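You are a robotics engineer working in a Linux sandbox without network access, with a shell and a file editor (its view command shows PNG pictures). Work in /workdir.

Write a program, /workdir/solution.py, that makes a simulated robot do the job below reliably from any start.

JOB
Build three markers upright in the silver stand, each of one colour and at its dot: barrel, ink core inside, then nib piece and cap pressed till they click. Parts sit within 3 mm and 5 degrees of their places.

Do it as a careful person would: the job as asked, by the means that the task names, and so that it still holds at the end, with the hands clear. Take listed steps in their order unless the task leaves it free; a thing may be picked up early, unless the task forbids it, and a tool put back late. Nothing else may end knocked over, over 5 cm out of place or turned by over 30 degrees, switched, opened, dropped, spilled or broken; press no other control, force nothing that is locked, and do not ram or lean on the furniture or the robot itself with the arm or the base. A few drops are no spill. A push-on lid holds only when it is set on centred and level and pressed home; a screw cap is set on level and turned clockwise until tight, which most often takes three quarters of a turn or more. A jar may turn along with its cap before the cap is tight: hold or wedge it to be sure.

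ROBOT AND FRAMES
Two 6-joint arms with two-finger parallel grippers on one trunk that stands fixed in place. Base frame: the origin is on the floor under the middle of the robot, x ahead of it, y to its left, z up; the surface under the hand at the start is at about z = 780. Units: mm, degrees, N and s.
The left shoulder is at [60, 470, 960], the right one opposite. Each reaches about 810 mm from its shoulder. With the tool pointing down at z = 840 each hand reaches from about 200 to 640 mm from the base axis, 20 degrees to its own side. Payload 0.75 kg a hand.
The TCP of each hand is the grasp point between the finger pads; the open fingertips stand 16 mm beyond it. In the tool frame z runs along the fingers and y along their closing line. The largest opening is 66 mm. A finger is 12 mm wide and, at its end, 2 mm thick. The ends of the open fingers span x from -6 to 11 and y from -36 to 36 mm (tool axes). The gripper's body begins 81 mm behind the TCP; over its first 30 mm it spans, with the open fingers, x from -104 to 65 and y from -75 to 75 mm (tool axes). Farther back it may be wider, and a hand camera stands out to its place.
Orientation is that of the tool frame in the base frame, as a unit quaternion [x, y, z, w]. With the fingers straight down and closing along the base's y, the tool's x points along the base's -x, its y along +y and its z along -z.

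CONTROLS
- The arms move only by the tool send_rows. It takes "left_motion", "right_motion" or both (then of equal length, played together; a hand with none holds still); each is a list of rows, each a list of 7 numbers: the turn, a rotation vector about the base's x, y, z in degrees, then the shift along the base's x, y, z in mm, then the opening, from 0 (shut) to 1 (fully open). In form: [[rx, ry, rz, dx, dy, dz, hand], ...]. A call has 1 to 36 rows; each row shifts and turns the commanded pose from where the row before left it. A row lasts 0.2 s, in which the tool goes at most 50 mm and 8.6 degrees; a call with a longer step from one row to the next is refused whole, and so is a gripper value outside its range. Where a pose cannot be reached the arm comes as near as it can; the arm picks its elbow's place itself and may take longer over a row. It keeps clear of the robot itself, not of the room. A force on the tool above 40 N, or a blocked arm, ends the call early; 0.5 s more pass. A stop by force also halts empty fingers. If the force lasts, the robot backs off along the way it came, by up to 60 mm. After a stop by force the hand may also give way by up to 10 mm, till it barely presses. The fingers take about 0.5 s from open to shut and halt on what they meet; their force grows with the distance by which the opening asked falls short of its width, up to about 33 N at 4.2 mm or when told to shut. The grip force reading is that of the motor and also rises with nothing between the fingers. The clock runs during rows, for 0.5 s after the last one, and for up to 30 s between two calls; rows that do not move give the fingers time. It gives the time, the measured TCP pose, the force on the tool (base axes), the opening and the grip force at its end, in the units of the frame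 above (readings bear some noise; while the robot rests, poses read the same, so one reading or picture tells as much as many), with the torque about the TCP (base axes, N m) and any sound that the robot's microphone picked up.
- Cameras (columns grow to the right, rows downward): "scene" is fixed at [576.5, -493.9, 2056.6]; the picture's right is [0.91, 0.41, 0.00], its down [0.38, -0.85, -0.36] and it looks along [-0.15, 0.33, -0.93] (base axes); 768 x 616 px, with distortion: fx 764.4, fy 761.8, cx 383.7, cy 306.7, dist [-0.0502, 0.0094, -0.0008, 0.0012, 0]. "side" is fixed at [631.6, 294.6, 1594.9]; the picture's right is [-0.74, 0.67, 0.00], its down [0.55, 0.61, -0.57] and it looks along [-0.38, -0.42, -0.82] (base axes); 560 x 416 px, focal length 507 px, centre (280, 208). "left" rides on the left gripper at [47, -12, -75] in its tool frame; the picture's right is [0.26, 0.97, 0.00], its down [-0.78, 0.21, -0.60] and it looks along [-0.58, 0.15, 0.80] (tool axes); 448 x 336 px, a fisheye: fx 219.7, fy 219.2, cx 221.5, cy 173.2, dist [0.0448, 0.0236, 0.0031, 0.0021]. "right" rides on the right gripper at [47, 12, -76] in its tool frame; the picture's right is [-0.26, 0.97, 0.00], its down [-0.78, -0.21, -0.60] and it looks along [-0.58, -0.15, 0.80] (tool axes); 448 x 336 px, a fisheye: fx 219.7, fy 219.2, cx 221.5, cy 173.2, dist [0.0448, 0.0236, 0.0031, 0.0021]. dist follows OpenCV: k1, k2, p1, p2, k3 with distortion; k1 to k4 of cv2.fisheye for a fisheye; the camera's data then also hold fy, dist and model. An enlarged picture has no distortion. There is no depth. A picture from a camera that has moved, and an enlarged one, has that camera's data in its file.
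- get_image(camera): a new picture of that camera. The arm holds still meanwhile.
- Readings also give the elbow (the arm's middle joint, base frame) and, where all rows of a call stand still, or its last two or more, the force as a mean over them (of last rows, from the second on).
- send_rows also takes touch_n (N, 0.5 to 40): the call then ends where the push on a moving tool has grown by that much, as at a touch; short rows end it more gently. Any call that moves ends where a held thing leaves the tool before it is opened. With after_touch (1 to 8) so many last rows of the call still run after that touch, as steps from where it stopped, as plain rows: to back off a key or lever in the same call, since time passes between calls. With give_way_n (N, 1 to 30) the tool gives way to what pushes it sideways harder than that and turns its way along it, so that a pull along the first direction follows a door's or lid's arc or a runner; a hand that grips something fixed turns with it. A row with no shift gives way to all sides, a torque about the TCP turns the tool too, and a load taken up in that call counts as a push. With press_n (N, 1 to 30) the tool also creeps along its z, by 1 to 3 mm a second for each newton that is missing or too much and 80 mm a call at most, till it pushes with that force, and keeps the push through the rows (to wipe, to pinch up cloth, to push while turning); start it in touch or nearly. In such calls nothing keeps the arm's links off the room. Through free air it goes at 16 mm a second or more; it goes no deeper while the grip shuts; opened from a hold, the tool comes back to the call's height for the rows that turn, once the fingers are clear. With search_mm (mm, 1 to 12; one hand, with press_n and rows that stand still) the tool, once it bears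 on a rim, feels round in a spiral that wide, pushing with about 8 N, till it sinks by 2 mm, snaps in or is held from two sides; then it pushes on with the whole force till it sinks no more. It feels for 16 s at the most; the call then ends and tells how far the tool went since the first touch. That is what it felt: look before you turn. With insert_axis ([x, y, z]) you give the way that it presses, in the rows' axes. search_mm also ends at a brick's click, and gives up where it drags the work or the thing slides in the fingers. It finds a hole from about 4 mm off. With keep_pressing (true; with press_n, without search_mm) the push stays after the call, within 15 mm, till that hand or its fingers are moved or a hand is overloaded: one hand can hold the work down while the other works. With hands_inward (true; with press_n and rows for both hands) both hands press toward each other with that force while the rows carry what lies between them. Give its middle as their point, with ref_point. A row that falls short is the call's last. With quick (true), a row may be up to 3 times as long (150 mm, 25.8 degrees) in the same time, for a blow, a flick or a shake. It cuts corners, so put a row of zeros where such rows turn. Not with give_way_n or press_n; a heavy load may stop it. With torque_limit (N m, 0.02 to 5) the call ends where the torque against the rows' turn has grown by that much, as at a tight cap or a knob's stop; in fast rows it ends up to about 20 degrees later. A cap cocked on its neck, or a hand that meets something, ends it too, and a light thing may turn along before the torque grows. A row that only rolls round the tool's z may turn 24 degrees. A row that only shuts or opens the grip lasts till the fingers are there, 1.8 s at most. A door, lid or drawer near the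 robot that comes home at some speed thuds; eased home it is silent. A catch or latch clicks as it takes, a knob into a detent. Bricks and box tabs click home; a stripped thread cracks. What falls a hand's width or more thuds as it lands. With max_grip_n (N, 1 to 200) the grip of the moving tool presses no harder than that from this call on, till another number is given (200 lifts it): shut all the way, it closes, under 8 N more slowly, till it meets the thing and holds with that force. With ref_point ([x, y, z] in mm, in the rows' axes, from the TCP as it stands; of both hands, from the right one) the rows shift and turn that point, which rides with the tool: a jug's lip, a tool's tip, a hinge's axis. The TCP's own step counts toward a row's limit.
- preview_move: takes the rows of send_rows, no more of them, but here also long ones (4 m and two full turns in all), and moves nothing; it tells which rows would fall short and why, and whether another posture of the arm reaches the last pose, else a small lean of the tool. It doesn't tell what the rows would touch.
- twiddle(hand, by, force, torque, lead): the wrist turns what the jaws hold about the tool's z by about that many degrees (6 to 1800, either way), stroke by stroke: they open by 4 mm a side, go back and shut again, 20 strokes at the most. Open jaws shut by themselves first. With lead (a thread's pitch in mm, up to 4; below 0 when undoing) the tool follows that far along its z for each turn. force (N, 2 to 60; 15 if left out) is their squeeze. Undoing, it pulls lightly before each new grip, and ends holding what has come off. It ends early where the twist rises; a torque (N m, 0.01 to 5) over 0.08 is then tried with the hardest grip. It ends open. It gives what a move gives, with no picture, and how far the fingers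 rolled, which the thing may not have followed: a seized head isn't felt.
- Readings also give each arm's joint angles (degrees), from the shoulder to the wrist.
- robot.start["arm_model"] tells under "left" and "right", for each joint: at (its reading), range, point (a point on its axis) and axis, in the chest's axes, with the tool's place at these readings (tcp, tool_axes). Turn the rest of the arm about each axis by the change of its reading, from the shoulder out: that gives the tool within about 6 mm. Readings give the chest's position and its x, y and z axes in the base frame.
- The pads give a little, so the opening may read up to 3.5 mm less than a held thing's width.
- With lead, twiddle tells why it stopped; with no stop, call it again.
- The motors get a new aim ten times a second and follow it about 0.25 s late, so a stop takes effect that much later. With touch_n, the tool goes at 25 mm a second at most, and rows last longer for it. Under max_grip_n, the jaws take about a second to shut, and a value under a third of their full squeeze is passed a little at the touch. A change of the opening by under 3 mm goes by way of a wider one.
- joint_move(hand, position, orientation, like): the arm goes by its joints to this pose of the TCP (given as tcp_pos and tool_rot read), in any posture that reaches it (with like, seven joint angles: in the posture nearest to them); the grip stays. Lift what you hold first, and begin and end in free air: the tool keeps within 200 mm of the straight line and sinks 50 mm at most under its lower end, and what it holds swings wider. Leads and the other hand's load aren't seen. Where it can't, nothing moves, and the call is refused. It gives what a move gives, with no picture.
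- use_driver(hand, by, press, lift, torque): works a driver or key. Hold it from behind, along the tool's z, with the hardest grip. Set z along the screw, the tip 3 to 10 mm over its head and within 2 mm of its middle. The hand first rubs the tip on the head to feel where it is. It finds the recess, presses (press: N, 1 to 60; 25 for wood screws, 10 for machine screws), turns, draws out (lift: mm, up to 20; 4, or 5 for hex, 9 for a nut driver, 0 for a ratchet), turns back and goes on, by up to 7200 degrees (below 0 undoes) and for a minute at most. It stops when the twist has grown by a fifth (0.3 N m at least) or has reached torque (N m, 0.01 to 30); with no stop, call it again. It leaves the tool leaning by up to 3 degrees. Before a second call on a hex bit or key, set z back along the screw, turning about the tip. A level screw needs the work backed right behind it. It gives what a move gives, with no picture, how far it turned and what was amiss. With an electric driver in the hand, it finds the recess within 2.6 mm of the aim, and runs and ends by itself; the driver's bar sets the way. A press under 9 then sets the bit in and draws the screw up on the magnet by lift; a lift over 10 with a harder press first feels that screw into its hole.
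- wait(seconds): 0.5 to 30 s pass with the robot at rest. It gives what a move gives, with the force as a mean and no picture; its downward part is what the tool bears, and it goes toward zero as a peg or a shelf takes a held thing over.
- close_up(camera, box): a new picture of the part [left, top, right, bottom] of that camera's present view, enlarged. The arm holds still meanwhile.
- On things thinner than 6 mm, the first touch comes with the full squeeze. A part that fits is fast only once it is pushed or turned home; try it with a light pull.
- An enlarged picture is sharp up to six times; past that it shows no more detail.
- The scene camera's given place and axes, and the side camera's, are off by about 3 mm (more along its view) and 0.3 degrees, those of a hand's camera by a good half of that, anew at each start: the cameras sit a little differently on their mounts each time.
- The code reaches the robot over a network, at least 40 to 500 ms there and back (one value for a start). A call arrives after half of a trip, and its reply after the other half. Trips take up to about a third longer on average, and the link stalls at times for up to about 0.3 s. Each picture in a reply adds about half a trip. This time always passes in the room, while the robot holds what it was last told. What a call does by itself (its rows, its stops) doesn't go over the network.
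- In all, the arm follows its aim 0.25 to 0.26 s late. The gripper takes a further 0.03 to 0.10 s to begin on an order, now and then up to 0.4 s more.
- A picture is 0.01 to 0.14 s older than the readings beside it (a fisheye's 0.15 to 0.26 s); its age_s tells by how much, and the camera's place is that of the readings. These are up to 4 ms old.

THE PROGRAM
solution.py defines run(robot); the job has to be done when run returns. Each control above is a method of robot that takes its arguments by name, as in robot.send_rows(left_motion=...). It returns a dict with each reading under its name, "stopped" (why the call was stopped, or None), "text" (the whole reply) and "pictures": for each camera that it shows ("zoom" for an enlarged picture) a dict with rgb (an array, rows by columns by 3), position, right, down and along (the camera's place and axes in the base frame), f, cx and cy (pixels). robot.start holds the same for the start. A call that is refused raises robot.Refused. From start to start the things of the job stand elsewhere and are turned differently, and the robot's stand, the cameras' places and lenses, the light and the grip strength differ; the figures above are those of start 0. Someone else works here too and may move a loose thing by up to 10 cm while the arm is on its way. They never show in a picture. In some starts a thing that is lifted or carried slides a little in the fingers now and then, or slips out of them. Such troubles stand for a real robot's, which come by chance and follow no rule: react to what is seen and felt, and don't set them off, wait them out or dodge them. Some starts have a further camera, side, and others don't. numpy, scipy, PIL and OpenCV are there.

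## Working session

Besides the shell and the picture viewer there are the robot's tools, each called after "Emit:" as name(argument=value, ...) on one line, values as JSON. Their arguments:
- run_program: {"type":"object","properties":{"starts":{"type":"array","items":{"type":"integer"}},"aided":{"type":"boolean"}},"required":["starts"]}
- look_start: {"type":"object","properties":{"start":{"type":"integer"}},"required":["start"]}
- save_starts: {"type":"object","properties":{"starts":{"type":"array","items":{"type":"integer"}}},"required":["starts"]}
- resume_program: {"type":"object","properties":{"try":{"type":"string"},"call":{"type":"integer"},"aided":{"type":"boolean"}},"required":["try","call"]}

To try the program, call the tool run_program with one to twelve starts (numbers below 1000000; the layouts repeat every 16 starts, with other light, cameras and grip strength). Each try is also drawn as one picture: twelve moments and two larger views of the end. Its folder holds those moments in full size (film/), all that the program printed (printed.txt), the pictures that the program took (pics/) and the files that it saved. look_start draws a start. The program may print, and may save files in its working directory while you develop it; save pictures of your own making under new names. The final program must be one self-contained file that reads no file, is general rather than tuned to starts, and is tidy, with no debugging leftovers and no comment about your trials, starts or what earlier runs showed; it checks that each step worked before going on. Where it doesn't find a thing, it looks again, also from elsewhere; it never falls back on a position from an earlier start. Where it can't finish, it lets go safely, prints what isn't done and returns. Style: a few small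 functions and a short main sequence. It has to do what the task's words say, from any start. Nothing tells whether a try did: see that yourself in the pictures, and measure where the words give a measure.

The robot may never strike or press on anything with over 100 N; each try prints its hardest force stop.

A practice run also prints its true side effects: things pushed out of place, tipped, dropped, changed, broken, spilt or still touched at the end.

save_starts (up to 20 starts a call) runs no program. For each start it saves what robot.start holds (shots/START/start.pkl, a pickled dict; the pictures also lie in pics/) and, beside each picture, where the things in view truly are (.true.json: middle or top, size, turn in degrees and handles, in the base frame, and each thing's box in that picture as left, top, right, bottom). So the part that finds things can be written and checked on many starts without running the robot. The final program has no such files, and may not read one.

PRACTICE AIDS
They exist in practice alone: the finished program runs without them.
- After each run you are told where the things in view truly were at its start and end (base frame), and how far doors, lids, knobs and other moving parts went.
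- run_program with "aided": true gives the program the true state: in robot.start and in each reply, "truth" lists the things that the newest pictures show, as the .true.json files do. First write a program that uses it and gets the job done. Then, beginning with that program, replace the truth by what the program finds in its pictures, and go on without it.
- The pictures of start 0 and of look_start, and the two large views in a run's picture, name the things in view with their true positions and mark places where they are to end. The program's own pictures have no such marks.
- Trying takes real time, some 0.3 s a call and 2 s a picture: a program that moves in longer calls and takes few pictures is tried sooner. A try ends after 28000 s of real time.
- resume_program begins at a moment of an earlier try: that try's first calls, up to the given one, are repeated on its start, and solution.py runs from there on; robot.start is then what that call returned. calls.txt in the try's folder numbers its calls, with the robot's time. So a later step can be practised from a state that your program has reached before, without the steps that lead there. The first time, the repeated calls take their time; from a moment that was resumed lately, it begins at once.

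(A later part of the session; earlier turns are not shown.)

```bash
cd /workdir && cat src/e_plan.py
```

```text
# ---------------------------------------------------------------- planning

Look = namedtuple('Look', 'cost pose sight')
Hold = namedtuple('Hold', 'cost p R opening')
Plan = namedtuple('Plan', 'cost arm part grasp direct')
# For each kind: the width that is gripped and how near to its foot the fingertips come; the height in the marker
# at which it meets what guides it, and how well it is lined up there; how far it goes in at first, and in all.
Step = namedtuple('Step', 'width grip mouth tolerance entry depth')
STEPS = {'barrel': Step(13, 70, HOLE_DEPTH, .55, 6, 27), 'core': Step(8, 62, 100, .9, 7, 58),
         'nib': Step(9.7, 16.5, 100, .9, 5, 10), 'cap': Step(14, 15, 117, .9, 5, 13)}
CLICKING = ('nib', 'cap')
PLAY = 14  # how much wider than a part the fingers open


def bearing(arm, point):
    return heading(point - shoulder(arm.side))


def strain(arm, p, R, stretch=38):
    """How awkward a pose is for the arm; endless where it is out of range."""
    true = inverse(arm.side, p, R)
    q = true - arm.errors[:6]
    if true[2] < stretch or (q < JOINT_RANGE[0]).any() or (q > JOINT_RANGE[1]).any():
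        return np.inf
    return (max(0, 68 - q[2]) / 10) ** 2 + (max(0, 42 - q[4]) / 16) ** 2 + (q[3] / 90) ** 2 + (q[5] / 120) ** 2


def crowding(p, R, gap, blocks):
    """How near the hand comes to the blocks; endless where it would touch one."""
    points = gripper(gap)
    margins = .3 + .07 * (FINGERTIP_Z - points[:, 2:])
    room = (distances(p + points @ R.T, blocks) - margins).min(0)
    return np.inf if room.min() < 0 else ((np.maximum(7 - room, 0) / 3) ** 2).sum()


def looks(arm, point, headings, slopes, ceiling, distance=170):
    """Poses above the ceiling from which the hand's camera sees the point, at these headings and slopes."""
    for yaw, slope, off in product(headings, slopes, (5,) if arm.held else (20, 35, 50, 62)):
        sight, R = tool(yaw, slope)[:, 2], tool(yaw, slope - off)
        p = point - distance * sight - R @ arm.camera.in_tool[0]
        p += sight * max(0, ceiling - arm.lowest(p, R)) / sight[2]
        if (cost := strain(arm, p, R) + ((off - 30) / 25) ** 2) < np.inf:
            yield Look(cost, (p, R), sight)


def hidden(look, point, blocks):
    """A cost for blocks that are in, or near, the line of sight."""
    return max(0, 10 - distances(point - np.outer(np.arange(20, 160, 4), look.sight), blocks).min()) / 2


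def best_hold(arm, held, part, blocks, ceiling):
    """The easiest pose and opening of the hand for having a part, lying in it as held, at the place of part."""
    in_hand = np.vstack([across(held.axis, np.array([0, 1., 0])), held.axis])
    in_room = np.vstack([across(part.axis), part.axis]).T
    turns = [in_room @ rot('z', degrees) @ in_hand for degrees in range(0, 360, 10 if part.upright else 180)]
    poses = [(part.foot - R @ held.foot, R) for R in turns]
    step, lift, best = STEPS[part.kind], max(ceiling - part.foot[2], 50) * UP, Hold(np.inf, None, None, None)
    costs = [(strain(arm, p, R) + strain(arm, p + step.depth * UP, R, 0)) / 2 for p, R in poses]
    for i in np.argsort(costs):
        p, R = poses[i]
        if costs[i] < best.cost and max(strain(arm, p + share * lift, R, 0) for share in (.3, .6, 1)) < np.inf:
            for extra, opening in ((0, step.width + PLAY), (6, step.width + PLAY / 2)):
                if costs[i] + extra < best.cost:
                    hold = Hold(costs[i] + extra + crowding(p, R, opening, blocks), p, R, opening)
                    best = min(best, hold, key=lambda hold: hold.cost)
    return best


def goal_of(bench, part):
    """The part where the hand is to let go of it."""
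    step, hole = STEPS[part.kind], bench.holes[part.colour]
    return part.placed(hole + (step.mouth - step.depth - HOLE_DEPTH) * UP, UP)


def grasps(part, grips):
    """Ways in which the part may lie in the hand, each with a cost; the fingertips come down to one of the grips."""
    for grip, tilt, depth in product(grips, np.arange(-105, 106, 7.5), (8,) if part.upright else (8, 10.5, 13)):
        axis = tool(0, tilt)[2]
        height = grip + max(0, (depth - FINGERTIP_Z) * axis[2]) + 6 * abs(axis[0])
        cost = (tilt / 60) ** 2 + (max(0, abs(tilt) - 55) / 20) ** 2 + 4 * (tilt < 0) + depth - 8
        yield cost, part.placed([PAD[0], 0, depth] - height * axis, axis)


def plan_transfer(bench, part, direct=True):
    """The best arm and grasp for taking the part to its marker or, if not direct, just for moving it."""
    best = Plan(np.inf, None, part, None, direct)
    legs = [(part, bench.blocks(but=part))]
    if direct:
        legs.append((goal_of(bench, part), bench.blocks(but=bench.markers[part.colour])))
    grips = [STEPS[part.kind].grip] if direct or part.upright else np.linspace(-3, part.length - 16, 5)
    for (cost, grasp), arm in product(sorted(grasps(part, grips), key=lambda g: g[0]), bench.arms):
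        for where, blocks in legs:
            if cost < best.cost:
                cost += best_hold(arm, grasp, where, blocks, bench.ceiling()).cost
        if cost < best.cost:
            best = Plan(cost, arm, part, grasp, direct)
    return best


def plan_next(bench, parts):
    """The plan for the easiest of the parts, if any; one that can't go straight to its marker is moved first."""
    for direct, limit in ((True, 35), (False, np.inf)):
        plans = [plan for part in parts if (plan := plan_transfer(bench, part, direct)).cost < limit]
        if plans:
            return min(plans, key=lambda plan: plan.cost)
    return None


def free_place(bench, arm):
    """A place on the board for the held part, standing or lying, from which it is easy to take, and the hold."""
    part, blocks, options = arm.held, bench.blocks(), []
    spots = [bench.point(x, y, BOARD_Z) for x in (-88, -55, -15) for y in range(-210, 211, 15)]
    rooms = distances(np.array(spots), blocks[2:]).min(1)
    costs = np.maximum(45 - rooms, 0) + np.abs(np.linalg.norm(spots - shoulder(arm.side), axis=1) - 500) / 10
    for spot in np.array(spots)[np.argsort(costs)[:4]]:
        for axis in [UP] + [rot('z', yaw)[0] for yaw in range(0, 360, 45)]:
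            place = part.placed(spot if axis is UP else spot + part.radius * UP - part.length / 2 * axis, axis)
            hold = best_hold(arm, part, place, blocks, bench.ceiling())
            if hold.cost < 35 and distances(place.at(np.arange(0, part.length, 5)), blocks[2:]).min() > 12:
                options.append((hold.cost + min(plan_transfer(bench, place).cost, 60), place, hold))
    if not options:
        raise Trouble(f'there is no place to set the {part} down')
    return min(options, key=lambda option: option[0])[1:]
```

```bash
cd /workdir && cat src/d_bench.py src/f_survey.py
```

```text
# ------------------------------------------------------------------- bench

SPOTS = np.array([[x, y, 0.] for x in (-16, 8) for y in (-55, 0, 55)])  # the stand's dots, then their holes
HOLE_DEPTH = 28
# The board, the stand, the holders and the pegs, from the stand's middle: x, y, half length, half width, top.
JIG = [(-15, 0, 100, 250, BOARD_Z), (0, 0, 30, 80, STAND_Z)] + [
    (x, side * y, half, half, top) for y in (118, 170, 222)
    for x, side, half, top in ((40, 1, 13, 813), (40, -1, 11, 813), (-60, 1, 11, 803), (-60, -1, 4.5, 803))]
TABLE, ROBOT_PLATE = [0, 0, 0, 2000, 2000, 0, TABLE_Z], [0, 0, 0, 172, 700, 0, 835]


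class Bench:
    """The robot's arms and what it knows of the things before it."""

    def __init__(self, robot):
        self.robot, self.arms = robot, [Arm(robot, side) for side in SIDES]
        self.loose, self.markers, self.holes = {}, {}, {}
        self.due = {colour: list(SHAPES) for colour in COLOURS}
        self.origin = self.axes = self.scene = None

    def point(self, x, y, z):
        """A place given from the stand's middle, at the height z."""
        return self.origin + self.axes @ [x, y, z - STAND_Z]

    def fixtures(self):
        jig = [[*self.point(x, y, top)[:2], heading(self.axes[:, 0]), *halves, 0, top] for x, y, *halves, top in JIG]
        return [TABLE, *jig, ROBOT_PLATE]

    def parts(self):
        return [*self.loose.values(), *self.markers.values()]

    def blocks(self, but=None):
        return self.fixtures() + [part.block() for part in self.parts() if part is not but]

    def ceiling(self):
        """The height above which a hand is clear of everything."""
        return max([BOARD_Z + 100] + [part.block()[-1] for part in self.parts()]) + 22

    def ground(self, points):
        """The height of the highest fixture under each point."""
        blocks = np.array(self.fixtures())
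        return np.where(distances(points * [1, 1, 0], blocks) < -3, blocks[:, -1], 0).max(1)

    def floor(self, part):
        """The height below which an upright part is hidden in its holder."""
        top = self.ground(part.foot[None])[0]
        return top + 1 if part.upright and top > part.foot[2] + 6 else 0

    def other(self, arm):
        return self.arms[arm is self.arms[0]]

    def clear_way(self, arm):
        self.other(arm).park(self.ceiling())

    def park(self):
        for arm in self.arms:
            arm.park(self.ceiling())

    def picture(self, camera, box=None):
        if box is None:
            return View(self.robot.get_image(camera=camera)['pictures'][camera])
        return View(self.robot.close_up(camera=camera, box=[int(v) for v in box])['pictures']['zoom'])


def find_spots(view, centre, half, step):
    """Middles of the dark or coloured discs that could be dots and holes of the stand."""
    ticks = np.arange(-half, half, step)
    points = centre + np.stack(np.meshgrid(ticks, ticks, 0), -1)[:, :, 0]
    pixels = view.project(points)
    grey = cv2.GaussianBlur(np.float32(view.sample(view.rgb, pixels).min(2) * view.shows(pixels)), (0, 0), 1)
    around = cv2.morphologyEx(grey, cv2.MORPH_CLOSE, np.ones((int(19 / step),) * 2))
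    within = cv2.erode(grey, np.ones((int(9 / step),) * 2))
    dark = (2 * grey < around + within) & (within < .92 * around)
    _, labels, stats, _ = cv2.connectedComponentsWithStats(dark.astype(np.uint8))
    spots = []
    for i, (_, _, width, height, area) in enumerate(stats):
        if 45 < area * step ** 2 < 240 and area > .68 * width * height and .7 < width / height < 1.43:
            spots.append(points[labels == i].mean(0))
    return np.reshape(spots, (-1, 3))


def match_spots(model, spots, slack, degrees):
    """Lays the model onto the spots by a level shift, turn and scale; gives the numbers of those that pair up."""
    m, s = model[:, :2] @ [1, 1j], spots[:, :2] @ [1, 1j]
    best = (np.inf, np.zeros((2, 0), int))
    for a, b in ((0, 2), (3, 5), (0, 1), (1, 2), (3, 4), (4, 5)):
        for i, j in zip(*np.nonzero(np.abs(np.abs((s - s[:, None]) / (m[b] - m[a])) - 1) < slack)):
            factor = (s[j] - s[i]) / (m[b] - m[a])
            if abs(np.angle(factor, deg=True)) < degrees:
                misses = np.abs(((m - m[a]) * factor + s[i])[:, None] - s)
                near = np.flatnonzero(misses.min(1) < 6)
                cost = np.minimum(misses.min(1), 6).sum()
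                best = min(best, (cost, np.array([near, misses.argmin(1)[near]])), key=lambda b: b[0])
    return best[1]


def name_dots(view, spots):
    """How well the first three spots suit as the dots, and the number of each colour's dot."""
    tones = chroma(view.sample(view.rgb, view.project(np.array([spots[:3], (spots[:3] + spots[3:]) / 2]))))
    hues = np.exp(1j * np.radians([hue for hue, *_ in COLOURS.values()]))
    return max((((tones[0] - tones[1])[list(dots)] / hues).real.sum(), dots) for dots in permutations(range(3)))


def find_stand(bench):
    """Finds where the stand is and which hole belongs to which colour."""
    bench.scene = bench.picture('scene')
    size = np.array(bench.scene.rgb.shape[1::-1])
    sources = [('scene', np.r_[size * .2, size * .8]), ('scene', None), ('side', None)]
    for camera, box in sources[:2 + ('side' in bench.robot.start['pictures'])]:
        view = bench.picture(camera, box)
        spots = find_spots(view, np.array([430, 0, STAND_Z]), 330, 1.)
        spots = spots[match_spots(SPOTS, spots, .08, 91)[1]]
        if len(spots) == len(SPOTS):
            spots = max(spots, spots[::-1], key=lambda order: name_dots(view, order))
            bench.axes = rot('z', heading((spots[2::3] - spots[::3]).sum(0)) - 90)
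            bench.origin = spots.mean(0) - bench.axes @ SPOTS.mean(0)
            for colour, dot in zip(COLOURS, name_dots(view, spots)[1]):
                spot, hole = bench.origin + SPOTS[[dot, dot + 3]] @ bench.axes.T
                bench.holes[colour] = hole
                bench.markers[colour] = Part('hole', colour, hole - HOLE_DEPTH * UP, UP, HOLE, (0, spot - hole))
            return
    raise Trouble('the stand is not to be seen')


def sight_stand(arm, model):
    """Adds the stand's spots, as the hand's camera sees them now, to the arm's calibration."""
    view, others = arm.look(), arm.sightings
    for half, step, slack, degrees in ((130, .5, .2, 23), (80, .4, .1, 10)):
        spots = find_spots(arm.mount(view, arm.errors), model.mean(0), half, step)
        known, seen = match_spots(model, spots, slack, degrees)
        if len(known) < 5:
            return
        arm.sightings = others + [(view, model[known], view.project(spots[seen]))]
        arm.calibrate()


def sight_fingers(arm):
    """Adds the corners of the open fingers, which stay dark in all its pictures, to the arm's calibration."""
    grey, ticks = np.float32(np.max([view.rgb for view, _, _ in arm.sightings], (0, 3))), np.arange(-14, 14, .2)
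    corners = []
    for corner in CORNERS:
        near, beyond = arm.pixels(arm.place_of(np.array([corner, corner + [1, -.012 * corner[1], 1]])), arm.q)
        pixels = near + np.dstack(np.meshgrid(ticks, ticks))
        shades = arm.camera.sample(grey, pixels)
        dark = pixels[shades < np.percentile(shades, [5, 50]) @ [.55, .45]]
        reach = dark @ unit(beyond - near)
        corners.append(dark[reach > reach.max() - .3].mean(0))
    arm.corners = np.array(corners)
    arm.calibrate()


def calibrate(bench, arm):
    """Learns the arm's errors by looking at the stand from postures as unlike as can be."""
    bench.clear_way(arm)
    headings = bearing(arm, bench.origin) + np.arange(-80, 81, 20)
    poses = [look.pose for look in looks(arm, bench.origin, headings, (25, 40, 55), bench.ceiling() + 5)]
    postures = np.array([inverse(arm.side, *pose) for pose in poses]) * [2, 2, 2, .7, 1, .5]
    novelty = -np.linalg.norm(postures - postures.mean(0), axis=1)
    for count in range(14):
        best = novelty.argmax()
        arm.travel(*poses[best], bench.ceiling() + 5)
        sight_stand(arm, bench.origin + SPOTS @ bench.axes.T)
        if len(arm.sightings) == 7:
            return sight_fingers(arm)
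        novelty = np.minimum(novelty if count else np.inf, np.linalg.norm(postures - postures[best], axis=1))
    raise Trouble(f'the {arm.side} hand does not see the stand')


# ------------------------------------------------------------------ survey

# The heights on each kind at which a patch of its colour has its middle: when it stands, and when it lies.
PATCHES = {'barrel': ((40, 90), (25, 86)), 'core': ((56,), (39,)), 'nib': ((14,), (12,)), 'cap': ((26,), (17.5,))}
SURE = {'barrel': .8, 'core': .63, 'nib': .5, 'cap': .63}  # how well a close-up has to suit each kind
NIB_SLOPE = .13  # a lying nib piece rests on its collar and on the end of its neck
X, Y = np.eye(3)[:2]


def scene_mosaic(bench, ahead, aside):
    """Close-ups of the scene camera, joined into one picture of the table about the stand."""
    scene, size = bench.scene, np.array([2 * aside, ahead + 200])
    mosaic = View(dict(rgb=np.zeros((*2 * size[::-1], 3), np.uint8), position=scene.place, right=-bench.axes[:, 1],
                       down=-bench.axes[:, 0], along=-UP, f=2 * (scene.place[2] - BOARD_Z), cx=0, cy=0))
    mosaic.lens[:2, 2] = -mosaic.project(bench.point(ahead, aside, BOARD_Z))
    points = mosaic.on_plane(np.dstack(np.meshgrid(*map(np.arange, 2 * size))), BOARD_Z)
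    for strip in np.array_split(points, 2):
        for tile in np.array_split(strip, 3, axis=1):
            corners = scene.project(tile[[0, 0, -1, -1], [0, -1, 0, -1]])
            box = np.clip([corners.min(0) - 3, corners.max(0) + 3], 0, scene.rgb.shape[1::-1])
            if np.ptp(box, axis=0).min() > 30:
                view = bench.picture('scene', box.ravel())
                pixels = view.project(points)
                shown = view.shows(pixels)
                mosaic.rgb[shown] = view.sample(view.rgb, pixels)[shown]
    return mosaic


def look_at(bench, points, margin, headings=None, slopes=(40, 50)):
    """A close-up of the points by the hand that gets it most easily, or None."""
    middle, blocks = points.mean(0), bench.blocks()
    blocks = [block for block in blocks if distances(middle[None], [block]) > 8]
    options = [(look.cost + hidden(look, middle, blocks) + np.linalg.norm(middle - shoulder(arm.side)) / 100, arm, look)
               for arm in bench.arms
               for look in looks(arm, middle, headings or bearing(arm, middle) + np.arange(-40, 41, 20), slopes,
                                 bench.ceiling())]
    if not options:
        return None
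    _, arm, look = min(options, key=lambda option: option[0])
    bench.clear_way(arm)
    arm.travel(*look.pose, bench.ceiling())
    return arm.zoom(points, margin)


def two_looks(bench, points, margin, slopes=(40, 50), first=None):
    """A close-up of the points and then, if it is asked for, one from another side."""
    if first := first or look_at(bench, points, margin, None, slopes):
        yield first
        headings = heading(points.mean(0) - first.place) + np.r_[-120:-39:20, 40:121:20]
        if second := look_at(bench, points, margin, list(headings), slopes):
            yield second


def overviews(bench):
    """Pictures to search in: the scene camera's, then the hands' from several places, then a wider one."""
    bench.park()
    yield scene_mosaic(bench, 170, 400)
    for y, x in product((270, 90, -90, -270), (-70, 70)):
        if view := look_at(bench, bench.point(x, y, BOARD_Z)[None], 130, slopes=(10, 25)):
            yield view
    bench.park()
    yield scene_mosaic(bench, 400, 600)


def patches(bench, view):
    """The pixels and the colour of each patch of a part's size: first those near the board, side by side."""
    found = []
    for colour in COLOURS:
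        tinted = np.uint8(likeness(view, colour)[..., TINTED] > .5)
        count, labels, stats, middles = cv2.connectedComponentsWithStats(
            cv2.morphologyEx(tinted, cv2.MORPH_CLOSE, np.ones((5, 5))))
        for i in range(1, count):
            place = view.on_plane(middles[i], BOARD_Z)
            area = stats[i, cv2.CC_STAT_AREA] / view.scale(place) ** 2
            if 14 < area < 2000:
                order = max(60, distances(place[None], bench.fixtures()[1:2])[0, 0]), place[1] > 0, -area
                found.append((order, (np.argwhere(labels == i)[:, ::-1], colour)))
    return [patch for _, patch in sorted(found, key=lambda entry: entry[0])]


def known(bench, view, pixels, colour):
    """Whether a patch is the colour's dot or belongs to a part that has been found."""
    dot = bench.holes[colour] + bench.axes @ (SPOTS[0] - SPOTS[3])
    lines = [part.at(np.arange(0, part.length, 2)) for part in bench.parts() if part.colour == colour]
    points = np.vstack([dot, *lines])
    return np.linalg.norm(view.project(points) - pixels.mean(0), axis=1).min() < 8 * view.scale(dot)


def leaning(bench, part):
    """A level part as it comes to rest on the fixtures below it, with its middle as low as can be."""
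    heights, slopes = np.linspace(0, part.length, 30), np.linspace(-.5, .5, 51)
    levels = (bench.ground(part.at(heights)) - np.outer(slopes, heights - part.length / 2)).max(1) + part.radius
    axis = unit(part.axis + slopes[levels.argmin()] * UP)
    return part.placed(np.r_[part.at(part.length / 2)[:2], levels.min()] - part.length / 2 * axis, axis)


def guesses(bench, view, pixels, kind, colour):
    """The ways in which a part could show as this patch: standing, lying, or leaning on something."""
    part, (standing, lying), patch = Part(kind, colour, UP), PATCHES[kind], pixels.mean(0)
    flat, surfaces = view.on_plane(pixels, BOARD_Z), np.array(bench.fixtures()[:3])
    along = np.linalg.svd(flat - flat.mean(0), full_matrices=False)[2][0]
    ways = [along, -along] + (kind == 'nib') * [np.cross(UP, along), np.cross(along, UP)]
    rests = [(height, height, UP) for height in standing] + [
        (height, part.radius, unit(way - (kind == 'nib') * NIB_SLOPE * UP)) for height in lying for way in ways]
    for level, (height, rise, axis) in product(surfaces[:, -1], rests):
        middle = view.on_plane(patch, level + rise)
        edges = distances(middle[None] * [1, 1, 0], surfaces)[0]
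        if surfaces[edges < -10, -1].max() <= level <= surfaces[edges < 10, -1].max():
            yield part.placed(middle - height * axis, axis)
    for level, height, way in product(TABLE_Z + np.arange(10, 60, 10), lying, ways):
        guess = leaning(bench, part.placed(view.on_plane(patch, level) - height * way, way))
        if abs(guess.axis[2]) > .05 and abs(guess.at(height)[2] - level) < 7:
            yield guess.placed(view.on_plane(patch, guess.at(height)[2]) - height * guess.axis)


def locate(bench, view, guess, reach):
    """Moves a part at rest by up to reach mm, and turns a long one that lies, to where it suits the picture best."""
    twists = [0 * UP] if guess.upright or guess.length < 50 else grid(2, 10 * UP)
    return slide([view], [guess.turned(twist, guess.length / 2) for twist in twists], grid(1, reach * X, reach * Y),
                 bench.floor(guess))


def settle(bench, view, part):
    """Refines the pose of a part at rest."""
    twists = across(part.axis) * ([[.5], [.5]] if part.upright else [[5], [8]])
    return refine([view], part, freedom(2 * np.eye(3), twists), part.length / 2, bench.floor(part))


def clearance(bench, part):
    """How far a part at this pose would float above the table, the board and the stand; below 0, it is sunk in."""
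    return distances(np.vstack([points for points, _ in part.cones()]), bench.fixtures()[:3]).min()


def find_opening(bench, cap):
    """The lying cap with its foot at its open end; its closed end is evenly shaded and less dark."""
    ways = sorted([cap, cap.placed(cap.at(cap.length), -cap.axis)],
                  key=lambda way: -distances(way.at([-5]), bench.blocks()[1:]).min())
    for way, other in (ways, ways[::-1]):
        if view := look_at(bench, way.ends(), 8, [*heading(way.axis) + np.arange(-45, 46, 15)], (45, 55)):
            _, seen = settle(bench, view, locate(bench, view, way, 6)[1])
            end, side = (view.sample(view.rgb.max(2), view.project(points))
                         for points in (seen.foot + grid(.5, *3.3 * across(seen.axis)), seen.at(np.arange(14, 30))))
            dark, bright = np.percentile(end, [8, 92])
            return way if bright > 1.4 * dark or dark < .24 * np.median(side) else other
    return cap


def shortlist(bench, overview, pixels, colour):
    """The guesses that suit a patch best, with their scores; a kind that has been found elsewhere scores less."""
    fits = []
    for kind in bench.due[colour]:
        for guess in guesses(bench, overview, pixels, kind, colour):
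            score, guess = locate(bench, overview, guess, 8)
            fits.append((score - .2 * ((kind, colour) in bench.loose), guess))
    return sorted(fits, key=lambda fit: -fit[0])[:12]


def identify(bench, overview, pixels, colour):
    """Finds out with a hand's camera which part a patch is and just how it rests."""
    ranked = shortlist(bench, overview, pixels, colour)
    if not ranked or ranked[0][0] < .2:
        return None
    for view in two_looks(bench, np.vstack([guess.ends() for _, guess in ranked[:3]]), 22):
        fits = []
        for prior, guess in ranked:
            score, guess = locate(bench, view, guess, 6)
            if score > .15 and view.shows(view.project(guess.ends())).all():
                fits.append((prior, *settle(bench, view, guess)))
        _, score, part = max(fits, key=lambda fit: fit[0] + 3 * fit[1] - abs(clearance(bench, fit[2])) / 12,
                             default=(0, 0, None))
        if score < .2:
            return None
        if score > SURE[part.kind]:
            part = part.placed(part.foot - min(0, clearance(bench, part)) * UP)
            return find_opening(bench, part) if part.kind == 'cap' and not part.upright else part
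    return None


def survey(bench, wanted):
    """Searches till the wanted parts, given by kind and colour, are found or there is nowhere left to look."""
    for view in overviews(bench):
        for pixels, colour in patches(bench, view):
            missing = any(key not in bench.loose for key in wanted if key[1] == colour)
            if missing and not known(bench, view, pixels, colour):
                if part := identify(bench, view, pixels, colour):
                    bench.loose[part.kind, colour] = part
        if all(key in bench.loose for key in wanted):
            return
```

```bash
cd /workdir && cat dev/inject.py && python3 dev/brief.py 044_start330 | cut -c1-220 | head -40; cat runs/044_start330/printed.txt | head -30
```

```text
# ---- practice-only test of the recovery code: lets some parts go in mid-carry and misremembers where one is
_I=dict(armed=None,todo=None)
def _inj_pick(f):
    def g(bench,plan):
        key=(plan.part.kind,plan.part.colour)
        f(bench,plan)
        if key in _I['drop']: _I['drop'].remove(key); _I['armed']=plan.arm; log('   ! WILL DROP')
    return g
pick=_inj_pick(pick)
def _inj_prepare(f):
    def g(bench):
        f(bench); rng=_I['rng']
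        key=(['nib','cap'][rng.integers(2)],list(COLOURS)[rng.integers(3)]); p=bench.loose[key]
        for _ in range(200):
            new=bench.point(rng.uniform(-105,-40),(p.foot-bench.origin)[1]+rng.uniform(-90,90),BOARD_Z)
            if np.linalg.norm(new-p.foot)>25 and distances(new[None],bench.blocks()[2:]).min()>22 and abs((new-bench.origin)[1])<235:
                bench.loose[key]=p.placed(new,UP); log('   ! MISPLACED',key,new-p.foot); break
    return g
prepare=_inj_prepare(prepare)
_get=Spy.__getattr__
def _inj_get(s,name):
    f=_get(s,name)
    if name!='send_rows' or not _I['armed']: return f
    def call(**k):
        arm=_I['armed']; key=arm.side+'_motion'
        if key not in k: return f(**k)
        _I['armed']=None; rows=k[key]; n=max(1,int(len(rows)*_I['rng'].uniform(.05,.75)))
        r=f(**{key:rows[:min(n,26)]+[[0.]*6+[.45]]*4+[[0.]*7]*1})
        log('   ! DROPPED at',r[arm.side+'_tcp_pos'])
        return {**r,'stopped':'test drop'}
    return call
Spy.__getattr__=_inj_get
_run2=run
def run(robot):
    rng=_I['rng']=np.random.default_rng(int(robot.start['pictures']['scene']['rgb'].sum()))
    _I['drop']=[(k,list(COLOURS)[rng.integers(3)]) for k in SHAPES]
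    _run2(robot)
== 044_start330
 cal left res [.16, .17, .15, .17, .15, .15, .1] shift [3, 4, 4]
 cal right res [.13, .1, .13, .12, .09, .08, .2] shift [-9, 6, -2]
 ids core1.0 core1.0 cap1.0 core1.0 cap.94 cap1.0 barrel.97 barrel.98 barrel.94 nib.76 nib.9 nib.77 , missing []
 MISPLACED ('cap', 'red') [45.18 87.11 10.94]
 ids cap.94 barrel~.95 , missing []
 69 t196 L c0.1 red barrel g15 s.94 u1 l0.7 gap11.8 | WILL DROP DROPPED at [404.1, 119.2, 926.0] TROUBLE in play : test drop TROUBLE in insert : test drop TROUBLE in fit_one : test drop ok.00/0. TROUBLE in confirm : the 
 96 t255 L c0.5 purple barrel g23 s.96 u2 l0.1 gap11.4 | m.98/2/1 u3 l1.3 k.95 in ok.96/5.
 118 t306 R c1.4 blue barrel g38 s.94 u1 l1.2 l0.3 gap12.0 | m.86/1/1 u2 l2.0 k.89 in ok.98/5.
 142 t367 L c11.1 MOVE red barrel~ g90 s.97 u1 l-0.2 gap12.1 | TROUBLE in put_down : there is no place to set the red barrel down TROUBLE in fit_one : there is no place to set the red barrel down TROUBLE in put_down : th
Trying again: test drop.
Trying again: there is no place to set the red barrel down.
Trying again: there is no place to set the red barrel down.
Trying again: there is no place to set the red barrel down.
Trying again: there is no place to set the red barrel down.
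Trying again: there is no place to set the red barrel down.
Trying again: there is no place to set the red barrel down.
Trying again: there is no place to set the red barrel down.
Trying again: there is no place to set the red barrel down.
Trying again: there is no place to set the red barrel down.
Trying again: there is no place to set the red barrel down.
Trying again: there is no place to set the red barrel down.
Trying again: there is no place to set the red barrel down.
Trying again: there is no place to set the red barrel down.
Trying again: there is no place to set the red barrel down.
Trying again: there is no place to set the red barrel down.
Trying again: there is no place to set the red barrel down.
Trying again: there is no place to set the red barrel down.
Trying again: there is no place to set the red barrel down.
Trying again: there is no place to set the red barrel down.
Trying again: there is no place to set the red barrel down.
Trying again: there is no place to set the red barrel down.
Trying again: there is no place to set the red barrel down.
Trying again: there is no place to set the red barrel down.
Trying again: there is no place to set the red barrel down.
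Trying again: there is no place to set the red barrel down.
Trying again: there is no place to set the red barrel down.
Trying again: there is no place to set the red barrel down.
Trying again: there is no place to set the red barrel down.
Trying again: there is no place to set the red barrel down.
```

```bash
cd /workdir && cat src/b_arm.py; ls runs/044_start330 | head -50; W=260 ./lg 044_start330 | sed -n '1,400p' | grep -n -i -E "plan|pick|free_place|TROUBLE|identify" | head -40
```

```text
# --------------------------------------------------------------------- arm

class Arm:
    """One arm, moved by true poses: it allows for its joints' offsets, sag and friction."""

    # Expected size of the errors: joint offsets, sag per N m, base shift, camera shift, camera turn.
    SPREAD = np.r_[[3] * 6, .01, .3, .3, .5, .5, .01, [4] * 3, [1.5] * 3, [.25] * 3]

    def __init__(self, robot, side):
        self.robot, self.side = robot, side
        self.errors, self.sightings, self.corners = np.zeros(len(self.SPREAD)), [], None
        self.bias = np.zeros(6)
        self.opening, self.held, self.clicks, self.drift = 66, None, 0, 0
        self.read(robot.start)
        self.aim, self.camera = self.q, self.view(robot.start, side)

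    def read(self, reply):
        self.gap, self.push = reply[self.side + '_finger_gap'], reply[self.side + '_wrist_force'][2]
        self.clicks += reply['text'].count('snap') - reply['text'].count('pop')
        self.read_pose = (np.array(reply[self.side + '_tcp_pos'], float),
                          Rotation.from_quat(reply[self.side + '_tool_rot']).as_matrix())
        q = np.delete(reply[self.side + '_joint angles'], 2)
        p, R = forward(self.side, q)
        J = np.vstack([jacobian(self.side, q), 1.5 * np.eye(6)])
        miss = np.r_[self.read_pose[0] - p, turn(self.read_pose[1], R), np.zeros(6)]
        self.q = q + np.linalg.lstsq(J, miss, rcond=None)[0]

    def bend(self, q, errors):
        return errors[:6] + errors[6:12] * weight_torques(self.side, q)

    def pose(self, q=None, errors=None):
        """The tool's true pose."""
        q, errors = self.q if q is None else q, self.errors if errors is None else errors
        p, R = forward(self.side, q + self.bend(q, errors))
        return p + errors[12:15], R

    def joints(self, p, R):
        """The joint readings at which the tool truly has this pose."""
        q = inverse(self.side, p - self.errors[12:15], R)
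        return q - self.bend(q - self.bend(q, self.errors), self.errors)

    def place_of(self, points):
        p, R = self.pose()
        return p + points @ R.T

    def motions(self, point):
        """How a point of the tool frame shifts for a degree of each joint."""
        _, _, axes, points = chain(self.side, self.q + self.bend(self.q, self.errors))
        return np.radians(np.cross(axes, self.place_of(point) - self.errors[12:15] - points))

    def hold(self, part):
        """Notes where the part lies in the hand."""
        p, R = self.pose()
        self.held = part.placed((part.foot - p) @ R, part.axis @ R)

    def load(self):
        """The held part in the base frame."""
        return self.held.placed(self.place_of(self.held.foot), self.pose()[1] @ self.held.axis)

    def view(self, reply, name):
        view, (p, R) = View(reply['pictures'][name]), self.read_pose
        view.q, view.in_tool = self.q, (R.T @ (view.place - p), R.T @ view.axes)
        return self.mount(view, self.errors)

    def mount(self, view, errors):
        """Puts a picture of the hand's camera where it was truly taken."""
        p, R = self.pose(view.q, errors)
        view.place = p + R @ (view.in_tool[0] + errors[15:18])
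        view.axes = R @ spin(errors[18:21]) @ view.in_tool[1]
        return view

    def look(self):
        return self.view(self.robot.get_image(camera=self.side), self.side)

    def pixels(self, points, q):
        """Where the hand's camera would show the points at these joint angles."""
        self.camera.q = q
        return self.mount(self.camera, self.errors).project(points)

    def zoom(self, points, margin):
        """A close-up that shows the points and margin mm around them."""
        pixels = self.pixels(points, self.q)
        size = np.array(self.camera.rgb.shape[1::-1])
        half = np.ptp(pixels, axis=0).max() / 2 + margin * self.camera.scale(points.mean(0))
        half = np.clip(half, size[0] / 12, size[1] / 2)
        middle = np.clip((pixels.min(0) + pixels.max(0)) / 2, half, size - half)
        box = np.r_[middle - half, middle + half].astype(int).tolist()
        view = self.view(self.robot.close_up(camera=self.side, box=box), 'zoom')
        view.place = view.place + self.drift
        view.blinds = [self.place_of(finger) for finger in fingers(self.gap)]
        view.parts = [self.load()] if self.held else []
        return view

    def calibrate(self):
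        def misfit(errors):
            misses = [self.mount(view, errors).project(points) - pixels for view, points, pixels in self.sightings]
            if self.corners is not None:
                p, R = self.pose(self.camera.q, errors)
                misses.append(self.mount(self.camera, errors).project(p + CORNERS @ R.T) - self.corners)
            return np.r_[3.2 * np.vstack(misses).ravel(), errors / self.SPREAD]
        self.errors = least_squares(misfit, self.errors, x_scale=self.SPREAD, loss='soft_l1', f_scale=2).x

    def leads(self, q):
        """How far each joint's aim has to lead to keep it moving forward and backward."""
        load = weight_torques(self.side, q)
        middle = -load * [0, .161, .14, .6, .5, 0]
        friction = np.abs(load) * [0, .139, .11, 0, 0, 0] + [.13, 0, 0, .15, .25, .18]
        return np.array([middle + friction, middle - friction]) + self.bias

    def play(self, aims, rest=1):
        """Sends the rows that take the arm's aim through these joint angles."""
        rows, self.drift = [], 0
        for aim in aims:
            (p0, R0), (p1, R1) = forward(self.side, self.aim), forward(self.side, aim)
            row = np.r_[turn(R1, R0), p1 - p0]
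            count = int(max(np.linalg.norm(row[:3]) / 8.4, np.linalg.norm(row[3:]) / 48)) + 1
            rows += [[*(row / count).tolist(), self.opening / 66]] * count
            self.aim = aim
        rows += [[0.] * 6 + [self.opening / 66]] * rest
        for i in range(0, len(rows), 36):
            reply = self.robot.send_rows(**{self.side + '_motion': rows[i:i + 36]})
            self.read(reply)
            if reply['stopped']:
                self.resync()
                raise Trouble(reply['stopped'])

    def resync(self):
        """Sets the arm's aim to where the arm is."""
        self.bias = np.zeros(6)
        self.aim = self.q + self.leads(self.q).mean(0)
        p, R = forward(self.side, self.aim)
        with suppress(self.robot.Refused):
            self.read(self.robot.joint_move(hand=self.side, position=p.tolist(),
                                            orientation=Rotation.from_matrix(R).as_quat().tolist(),
                                            like=np.insert(self.q, 2, 0).tolist()))

    def grip(self, width):
        self.opening = width
        self.play([], rest=3)

    def follow(self, path, free=True):
        """Moves through a path of joint angles, leading each joint by its friction, and lets the joints rest.

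        From a move through free air it learns by how much the joints tend to miss.
        """
        q = self.q
        lead, aims = self.leads(q).mean(0), []
        for goal in path:
            moves = np.abs(goal - q) * min(len(path), 4) > [.01, .03, .03, .05, .05, .2]
            wanted = np.where(moves, np.where(goal > q, *self.leads(goal)), lead)
            if np.abs(wanted - lead).max() > .6:
                aims.append(q + lead + .85 * (wanted - lead))
            lead, q = wanted, goal
            aims.append(q + lead)
        self.play(aims + [aims[-1]] * 2 + [q + self.leads(q).mean(0)], rest=0)
        if free:
            self.bias = self.bias + .25 * np.clip(q - self.q, -.8, .8)

    def nudge(self, step):
        """A small step of some joints; they back off first, since they would stick if they started from rest."""
        back = self.q - np.sign(step) * np.maximum([.18, 0, .4, .4, .4, .4] - np.abs(step) / 2, 0)
        self.follow([back, back, (back + self.q + step) / 2, self.q + step])

    def straight(self, start, end, speed):
        """Joint angles along the line between two poses, at speed mm a row."""
        shift, twist = end[0] - start[0], turn(end[1], start[1])
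        count = int(max(np.linalg.norm(shift) / speed, np.linalg.norm(twist) / min(7, speed))) + 1
        return [self.joints(start[0] + share * shift, spin(share * twist) @ start[1])
                for share in np.arange(1, count + 1) / count]

    def move(self, p, R, speed, free=True):
        self.follow(self.straight(self.pose(), (p, R), speed), free)

    def rise(self, height, speed=5):
        p, R = self.pose()
        self.move(p + height * UP, R, speed, free=False)

    def lowest(self, p, R):
        """The height of the lowest point of the hand and of what it holds."""
        points = gripper(self.opening)
        if self.held:
            points = np.vstack([points, self.held.ends() - self.held.radius * R[2]])
        return p[2] + (points @ R[2]).min()

    def travel(self, p, R, ceiling):
        """Goes straight up till all of the hand is above the ceiling, across, and straight down to the pose."""
        here = self.pose()
        start, end = ((a + max(0, ceiling - self.lowest(a, b)) * UP, b) for a, b in (here, (p, R)))
        up, goal = self.straight(here, start, 15), self.joints(*end)
        across = np.linspace(up[-1], goal, int(np.abs((goal - up[-1]) / [4, 4, 5, 7, 7, 7]).max()) + 2)
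        for q in across[1:-1]:
            pose = self.pose(q)
            lever = np.hypot(*(pose[0] - shoulder(self.side))[:2])
            q[1] -= np.degrees(max(0, ceiling - self.lowest(*pose)) / lever)
        self.follow([*up, *across, goal, *self.straight(end, (p, R), 15)])

    def park(self, ceiling):
        s = SIDES[self.side]
        place = np.array([280, -600 * s, 1080])
        if np.linalg.norm(self.pose()[0] - place) > 40:
            self.travel(place, tool(-30 * s, 0), ceiling)
calls.txt
f002_id.pkl
f003_id.pkl
f004_id.pkl
f005_id.pkl
f006_id.pkl
f007_id.pkl
f008_id.pkl
f009_id.pkl
f010_id.pkl
f011_id.pkl
f012_id.pkl
f013_id.pkl
f014_pick.pkl
f015_ok.pkl
f017_id.pkl
f018_id.pkl
f019_pick.pkl
f020_m1.pkl
f021_m0.pkl
f022_ok.pkl
f023_pick.pkl
f024_m1.pkl
f025_m0.pkl
f026_ok.pkl
f027_pick.pkl
film
film.png
id002.pkl
id003.pkl
id004.pkl
id005.pkl
id006.pkl
id007.pkl
id008.pkl
id009.pkl
id010.pkl
id011.pkl
id012.pkl
id013.pkl
id017.pkl
id018.pkl
log.txt
mos001.jpg
mos001.pkl
mos016.jpg
mos016.pkl
o002_id.jpg
o003_id.jpg
o004_id.jpg
5:[46 t132 r184] identify red [419.81 -270.78] 1143 -> red core foot [400.78 -269.06 792.02] lean [-.14 .14] | others [('core', True_, 1.0), ('cap', True_, .27), ('cap', False_, .18), ('cap', False_, .18), ('cap', False_, .18)]
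7:[48 t136 r191] identify purple [421. -163.09] 1144 -> purple core foot [401.26 -165.17 791.95] lean [-.19 .17] | others [('core', True_, 1.0), ('cap', True_, .41), ('cap', False_, .16), ('cap', False_, .15), ('cap', False_, .15)]
9:[50 t142 r198] identify blue [329.84 -308.54] 1142 -> blue cap foot [328.74 -311.59 781.44] lean [-.2 -.18] | others [('cap', True_, 1.0), ('nib', True_, .4), ('cap', False_, .28), ('nib', False_, .13)]
11:[52 t147 r206] identify blue [420.59 -216.97] 1078 -> blue core foot [400.66 -217.29 792.2] lean [-.18 .17] | others [('core', True_, 1.0), ('nib', True_, .32), ('cap', False_, .2), ('cap', False_, .17), ('cap', False_, .16)]
13:[54 t152 r215] identify red [238.65 -168.3] 985 -> red cap foot [237.77 -168.83 780.06] lean [-.44 .14] | others [('cap', True_, .94), ('nib', True_, .41), ('cap', False_, .26), ('nib', True_, .25), ('cap', False_, .23)]
15:[56 t156 r221] identify purple [308.61 -186.78] 792 -> purple cap foot [301.53 -187.04 791.04] lean [.09 .34] | others [('cap', True_, 1.0), ('nib', False_, .3), ('nib', True_, .25), ('cap', False_, .24), ('cap', False_, .23)]
17:[59 t170 r238] identify purple [442.75 205.83] 1742 -> purple barrel foot [402.97 177.73 791.06] lean [.53 -.27] | others [('barrel', True_, .97)]
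19:[61 t175 r247] identify red [442.38 149.41] 1566 -> red barrel foot [403.31 124.65 791.07] lean [.63 -.18] | others [('barrel', True_, .98)]
21:[63 t180 r254] identify blue [442.09 92.89] 1454 -> blue barrel foot [403.85 72.34 791.03] lean [.33 -.04] | others [('barrel', True_, .94), ('barrel', False_, .11)]
23:[65 t185 r263] identify blue [216.79 124.24] 520 -> blue nib foot [216.31 128.31 780.18] lean [.27 -.1] | others [('nib', True_, .76), ('nib', False_, .25), ('cap', True_, .19), ('nib', False_, .18), ('cap', False_, .18)]
25:[67 t190 r269] identify purple [345.22 70.7] 234 -> purple nib foot [345.79 74.21 791.04] lean [.65 -.14] | others [('nib', True_, .9), ('nib', False_, .58), ('nib', False_, .23), ('nib', False_, .18), ('cap', False_, .18)]
27:[69 t196 r278] identify red [249.48 144.83] 186 -> red nib foot [249.32 149.62 792.18] lean [.49 -.05] | others [('nib', True_, .77), ('nib', True_, .76), ('nib', False_, .23), ('nib', False_, .2), ('nib', False_, .17)]
31:[69 t196 r279] PICK left cost .1 red barrel foot [403.31 124.65 791.07] lean [.63 -.18] grasp tilt 15 TRUE [405.0, 120.0, 841.0] tilt 0
32:[71 t200 r285] fit 014 pick .94 red barrel foot [403.44 124.91 790.61] lean [.48 -.09] moved [.13 -.74 -.46] TRUE [405.0, 120.0, 841.0] tilt 0
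35:[76 t212 r301] picked left p [404.67 123.79 907.19] q [43.91 20.58 92.34 5.21 51.23 -8.11] aim-q [.06 -1.29 -.49 -.11 -.03 -.15] gap 11.8 push .1
38:[78 t215 r307] TROUBLE in play : test drop
39:[78 t215 r307] TROUBLE in insert : test drop
40:[78 t215 r307] TROUBLE in fit_one : test drop
42:[84 t223 r317] TROUBLE in confirm : the red barrel is not in its place
44:[93 t241 r345] identify red [238.66 -168.28] 986 -> red cap foot [237.65 -168.81 780.06] lean [-.42 .21] | others [('cap', True_, .94), ('barrel', True_, .42), ('cap', False_, .27), ('cap', False_, .15), ('cap', False_, .14)]
46:[96 t255 r357] identify red [468.66 145.12] 2974 -> red barrel foot [457.31 174.33 790.27] mid [487.64 134.63 788.38] axis [.61 -.79 -.04] | others [('barrel', False_, .95), ('cap', False_, .85), ('cap', False_, .82), ('barrel', False_, .66), ('core', False_, 
49:[96 t255 r358] PICK left cost .5 purple barrel foot [402.97 177.73 791.06] lean [.53 -.27] grasp tilt 23 TRUE [405.0, 172.0, 841.0] tilt 0
50:[98 t260 r364] fit 019 pick .96 purple barrel foot [403.37 177.07 790.39] lean [.22 -.16] moved [.4 -.66 -.67] TRUE [405.0, 172.0, 841.0] tilt 0
53:[104 t274 r379] picked left p [403.06 175.2 906.25] q [44.2 12.13 107.15 -10.79 40.26 31.92] aim-q [-.03 -1.2 -.39 -.25 -.17 .17] gap 11.4 push -1.4
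67:[118 t306 r433] PICK right cost 1.4 blue barrel foot [403.85 72.34 791.03] lean [.33 -.04] grasp tilt 38 TRUE [405.0, 68.0, 841.0] tilt 0
68:[121 t320 r447] fit 023 pick .94 blue barrel foot [404.28 72.68 790.97] lean [.2 .05] moved [.44 .34 -.06] TRUE [405.0, 68.0, 841.0] tilt 0
72:[127 t332 r462] picked right p [403.77 71.98 908.6] q [61. 39.74 67.18 -19.78 39.59 28.91] aim-q [.03 -1.46 -.58 -.01 .18 -.07] gap 12.0 push .5
86:[142 t367 r520] PICK left cost 11.1 MOVE ONLY red barrel foot [457.31 174.33 790.27] mid [487.64 134.63 788.38] axis [.61 -.79 -.04] grasp tilt 90 TRUE [492.0, 128.0, 786.0] tilt 90
87:[145 t382 r535] fit 027 pick .97 red barrel foot [459.91 172.51 786.75] mid [490.11 132.69 785.4] axis [.6 -.8 -.03] moved [.6 -.82 -3.52] TRUE [492.0, 128.0, 786.0] tilt 90
90:[150 t393 r547] picked left p [488.57 132.24 826.02] q [37.77 48.68 57.59 2.77 74.4 -16.18] aim-q [.01 -1.21 -.74 .05 -.06 -.13] gap 12.1 push -.5
91:[150 t393 r547] TROUBLE in put_down : there is no place to set the red barrel down
92:[150 t393 r547] TROUBLE in fit_one : there is no place to set the red barrel down
93:[151 t394 r549] TROUBLE in put_down : there is no place to set the red barrel down
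94:[152 t395 r551] TROUBLE in put_down : there is no place to set the red barrel down
95:[153 t396 r553] TROUBLE in put_down : there is no place to set the red barrel down
96:[154 t397 r555] TROUBLE in put_down : there is no place to set the red barrel down
97:[155 t398 r557] TROUBLE in put_down : there is no place to set the red barrel down
98:[156 t400 r559] TROUBLE in put_down : there is no place to set the red barrel down
99:[157 t401 r561] TROUBLE in put_down : there is no place to set the red barrel down
100:[158 t402 r563] TROUBLE in put_down : there is no place to set the red barrel down
```

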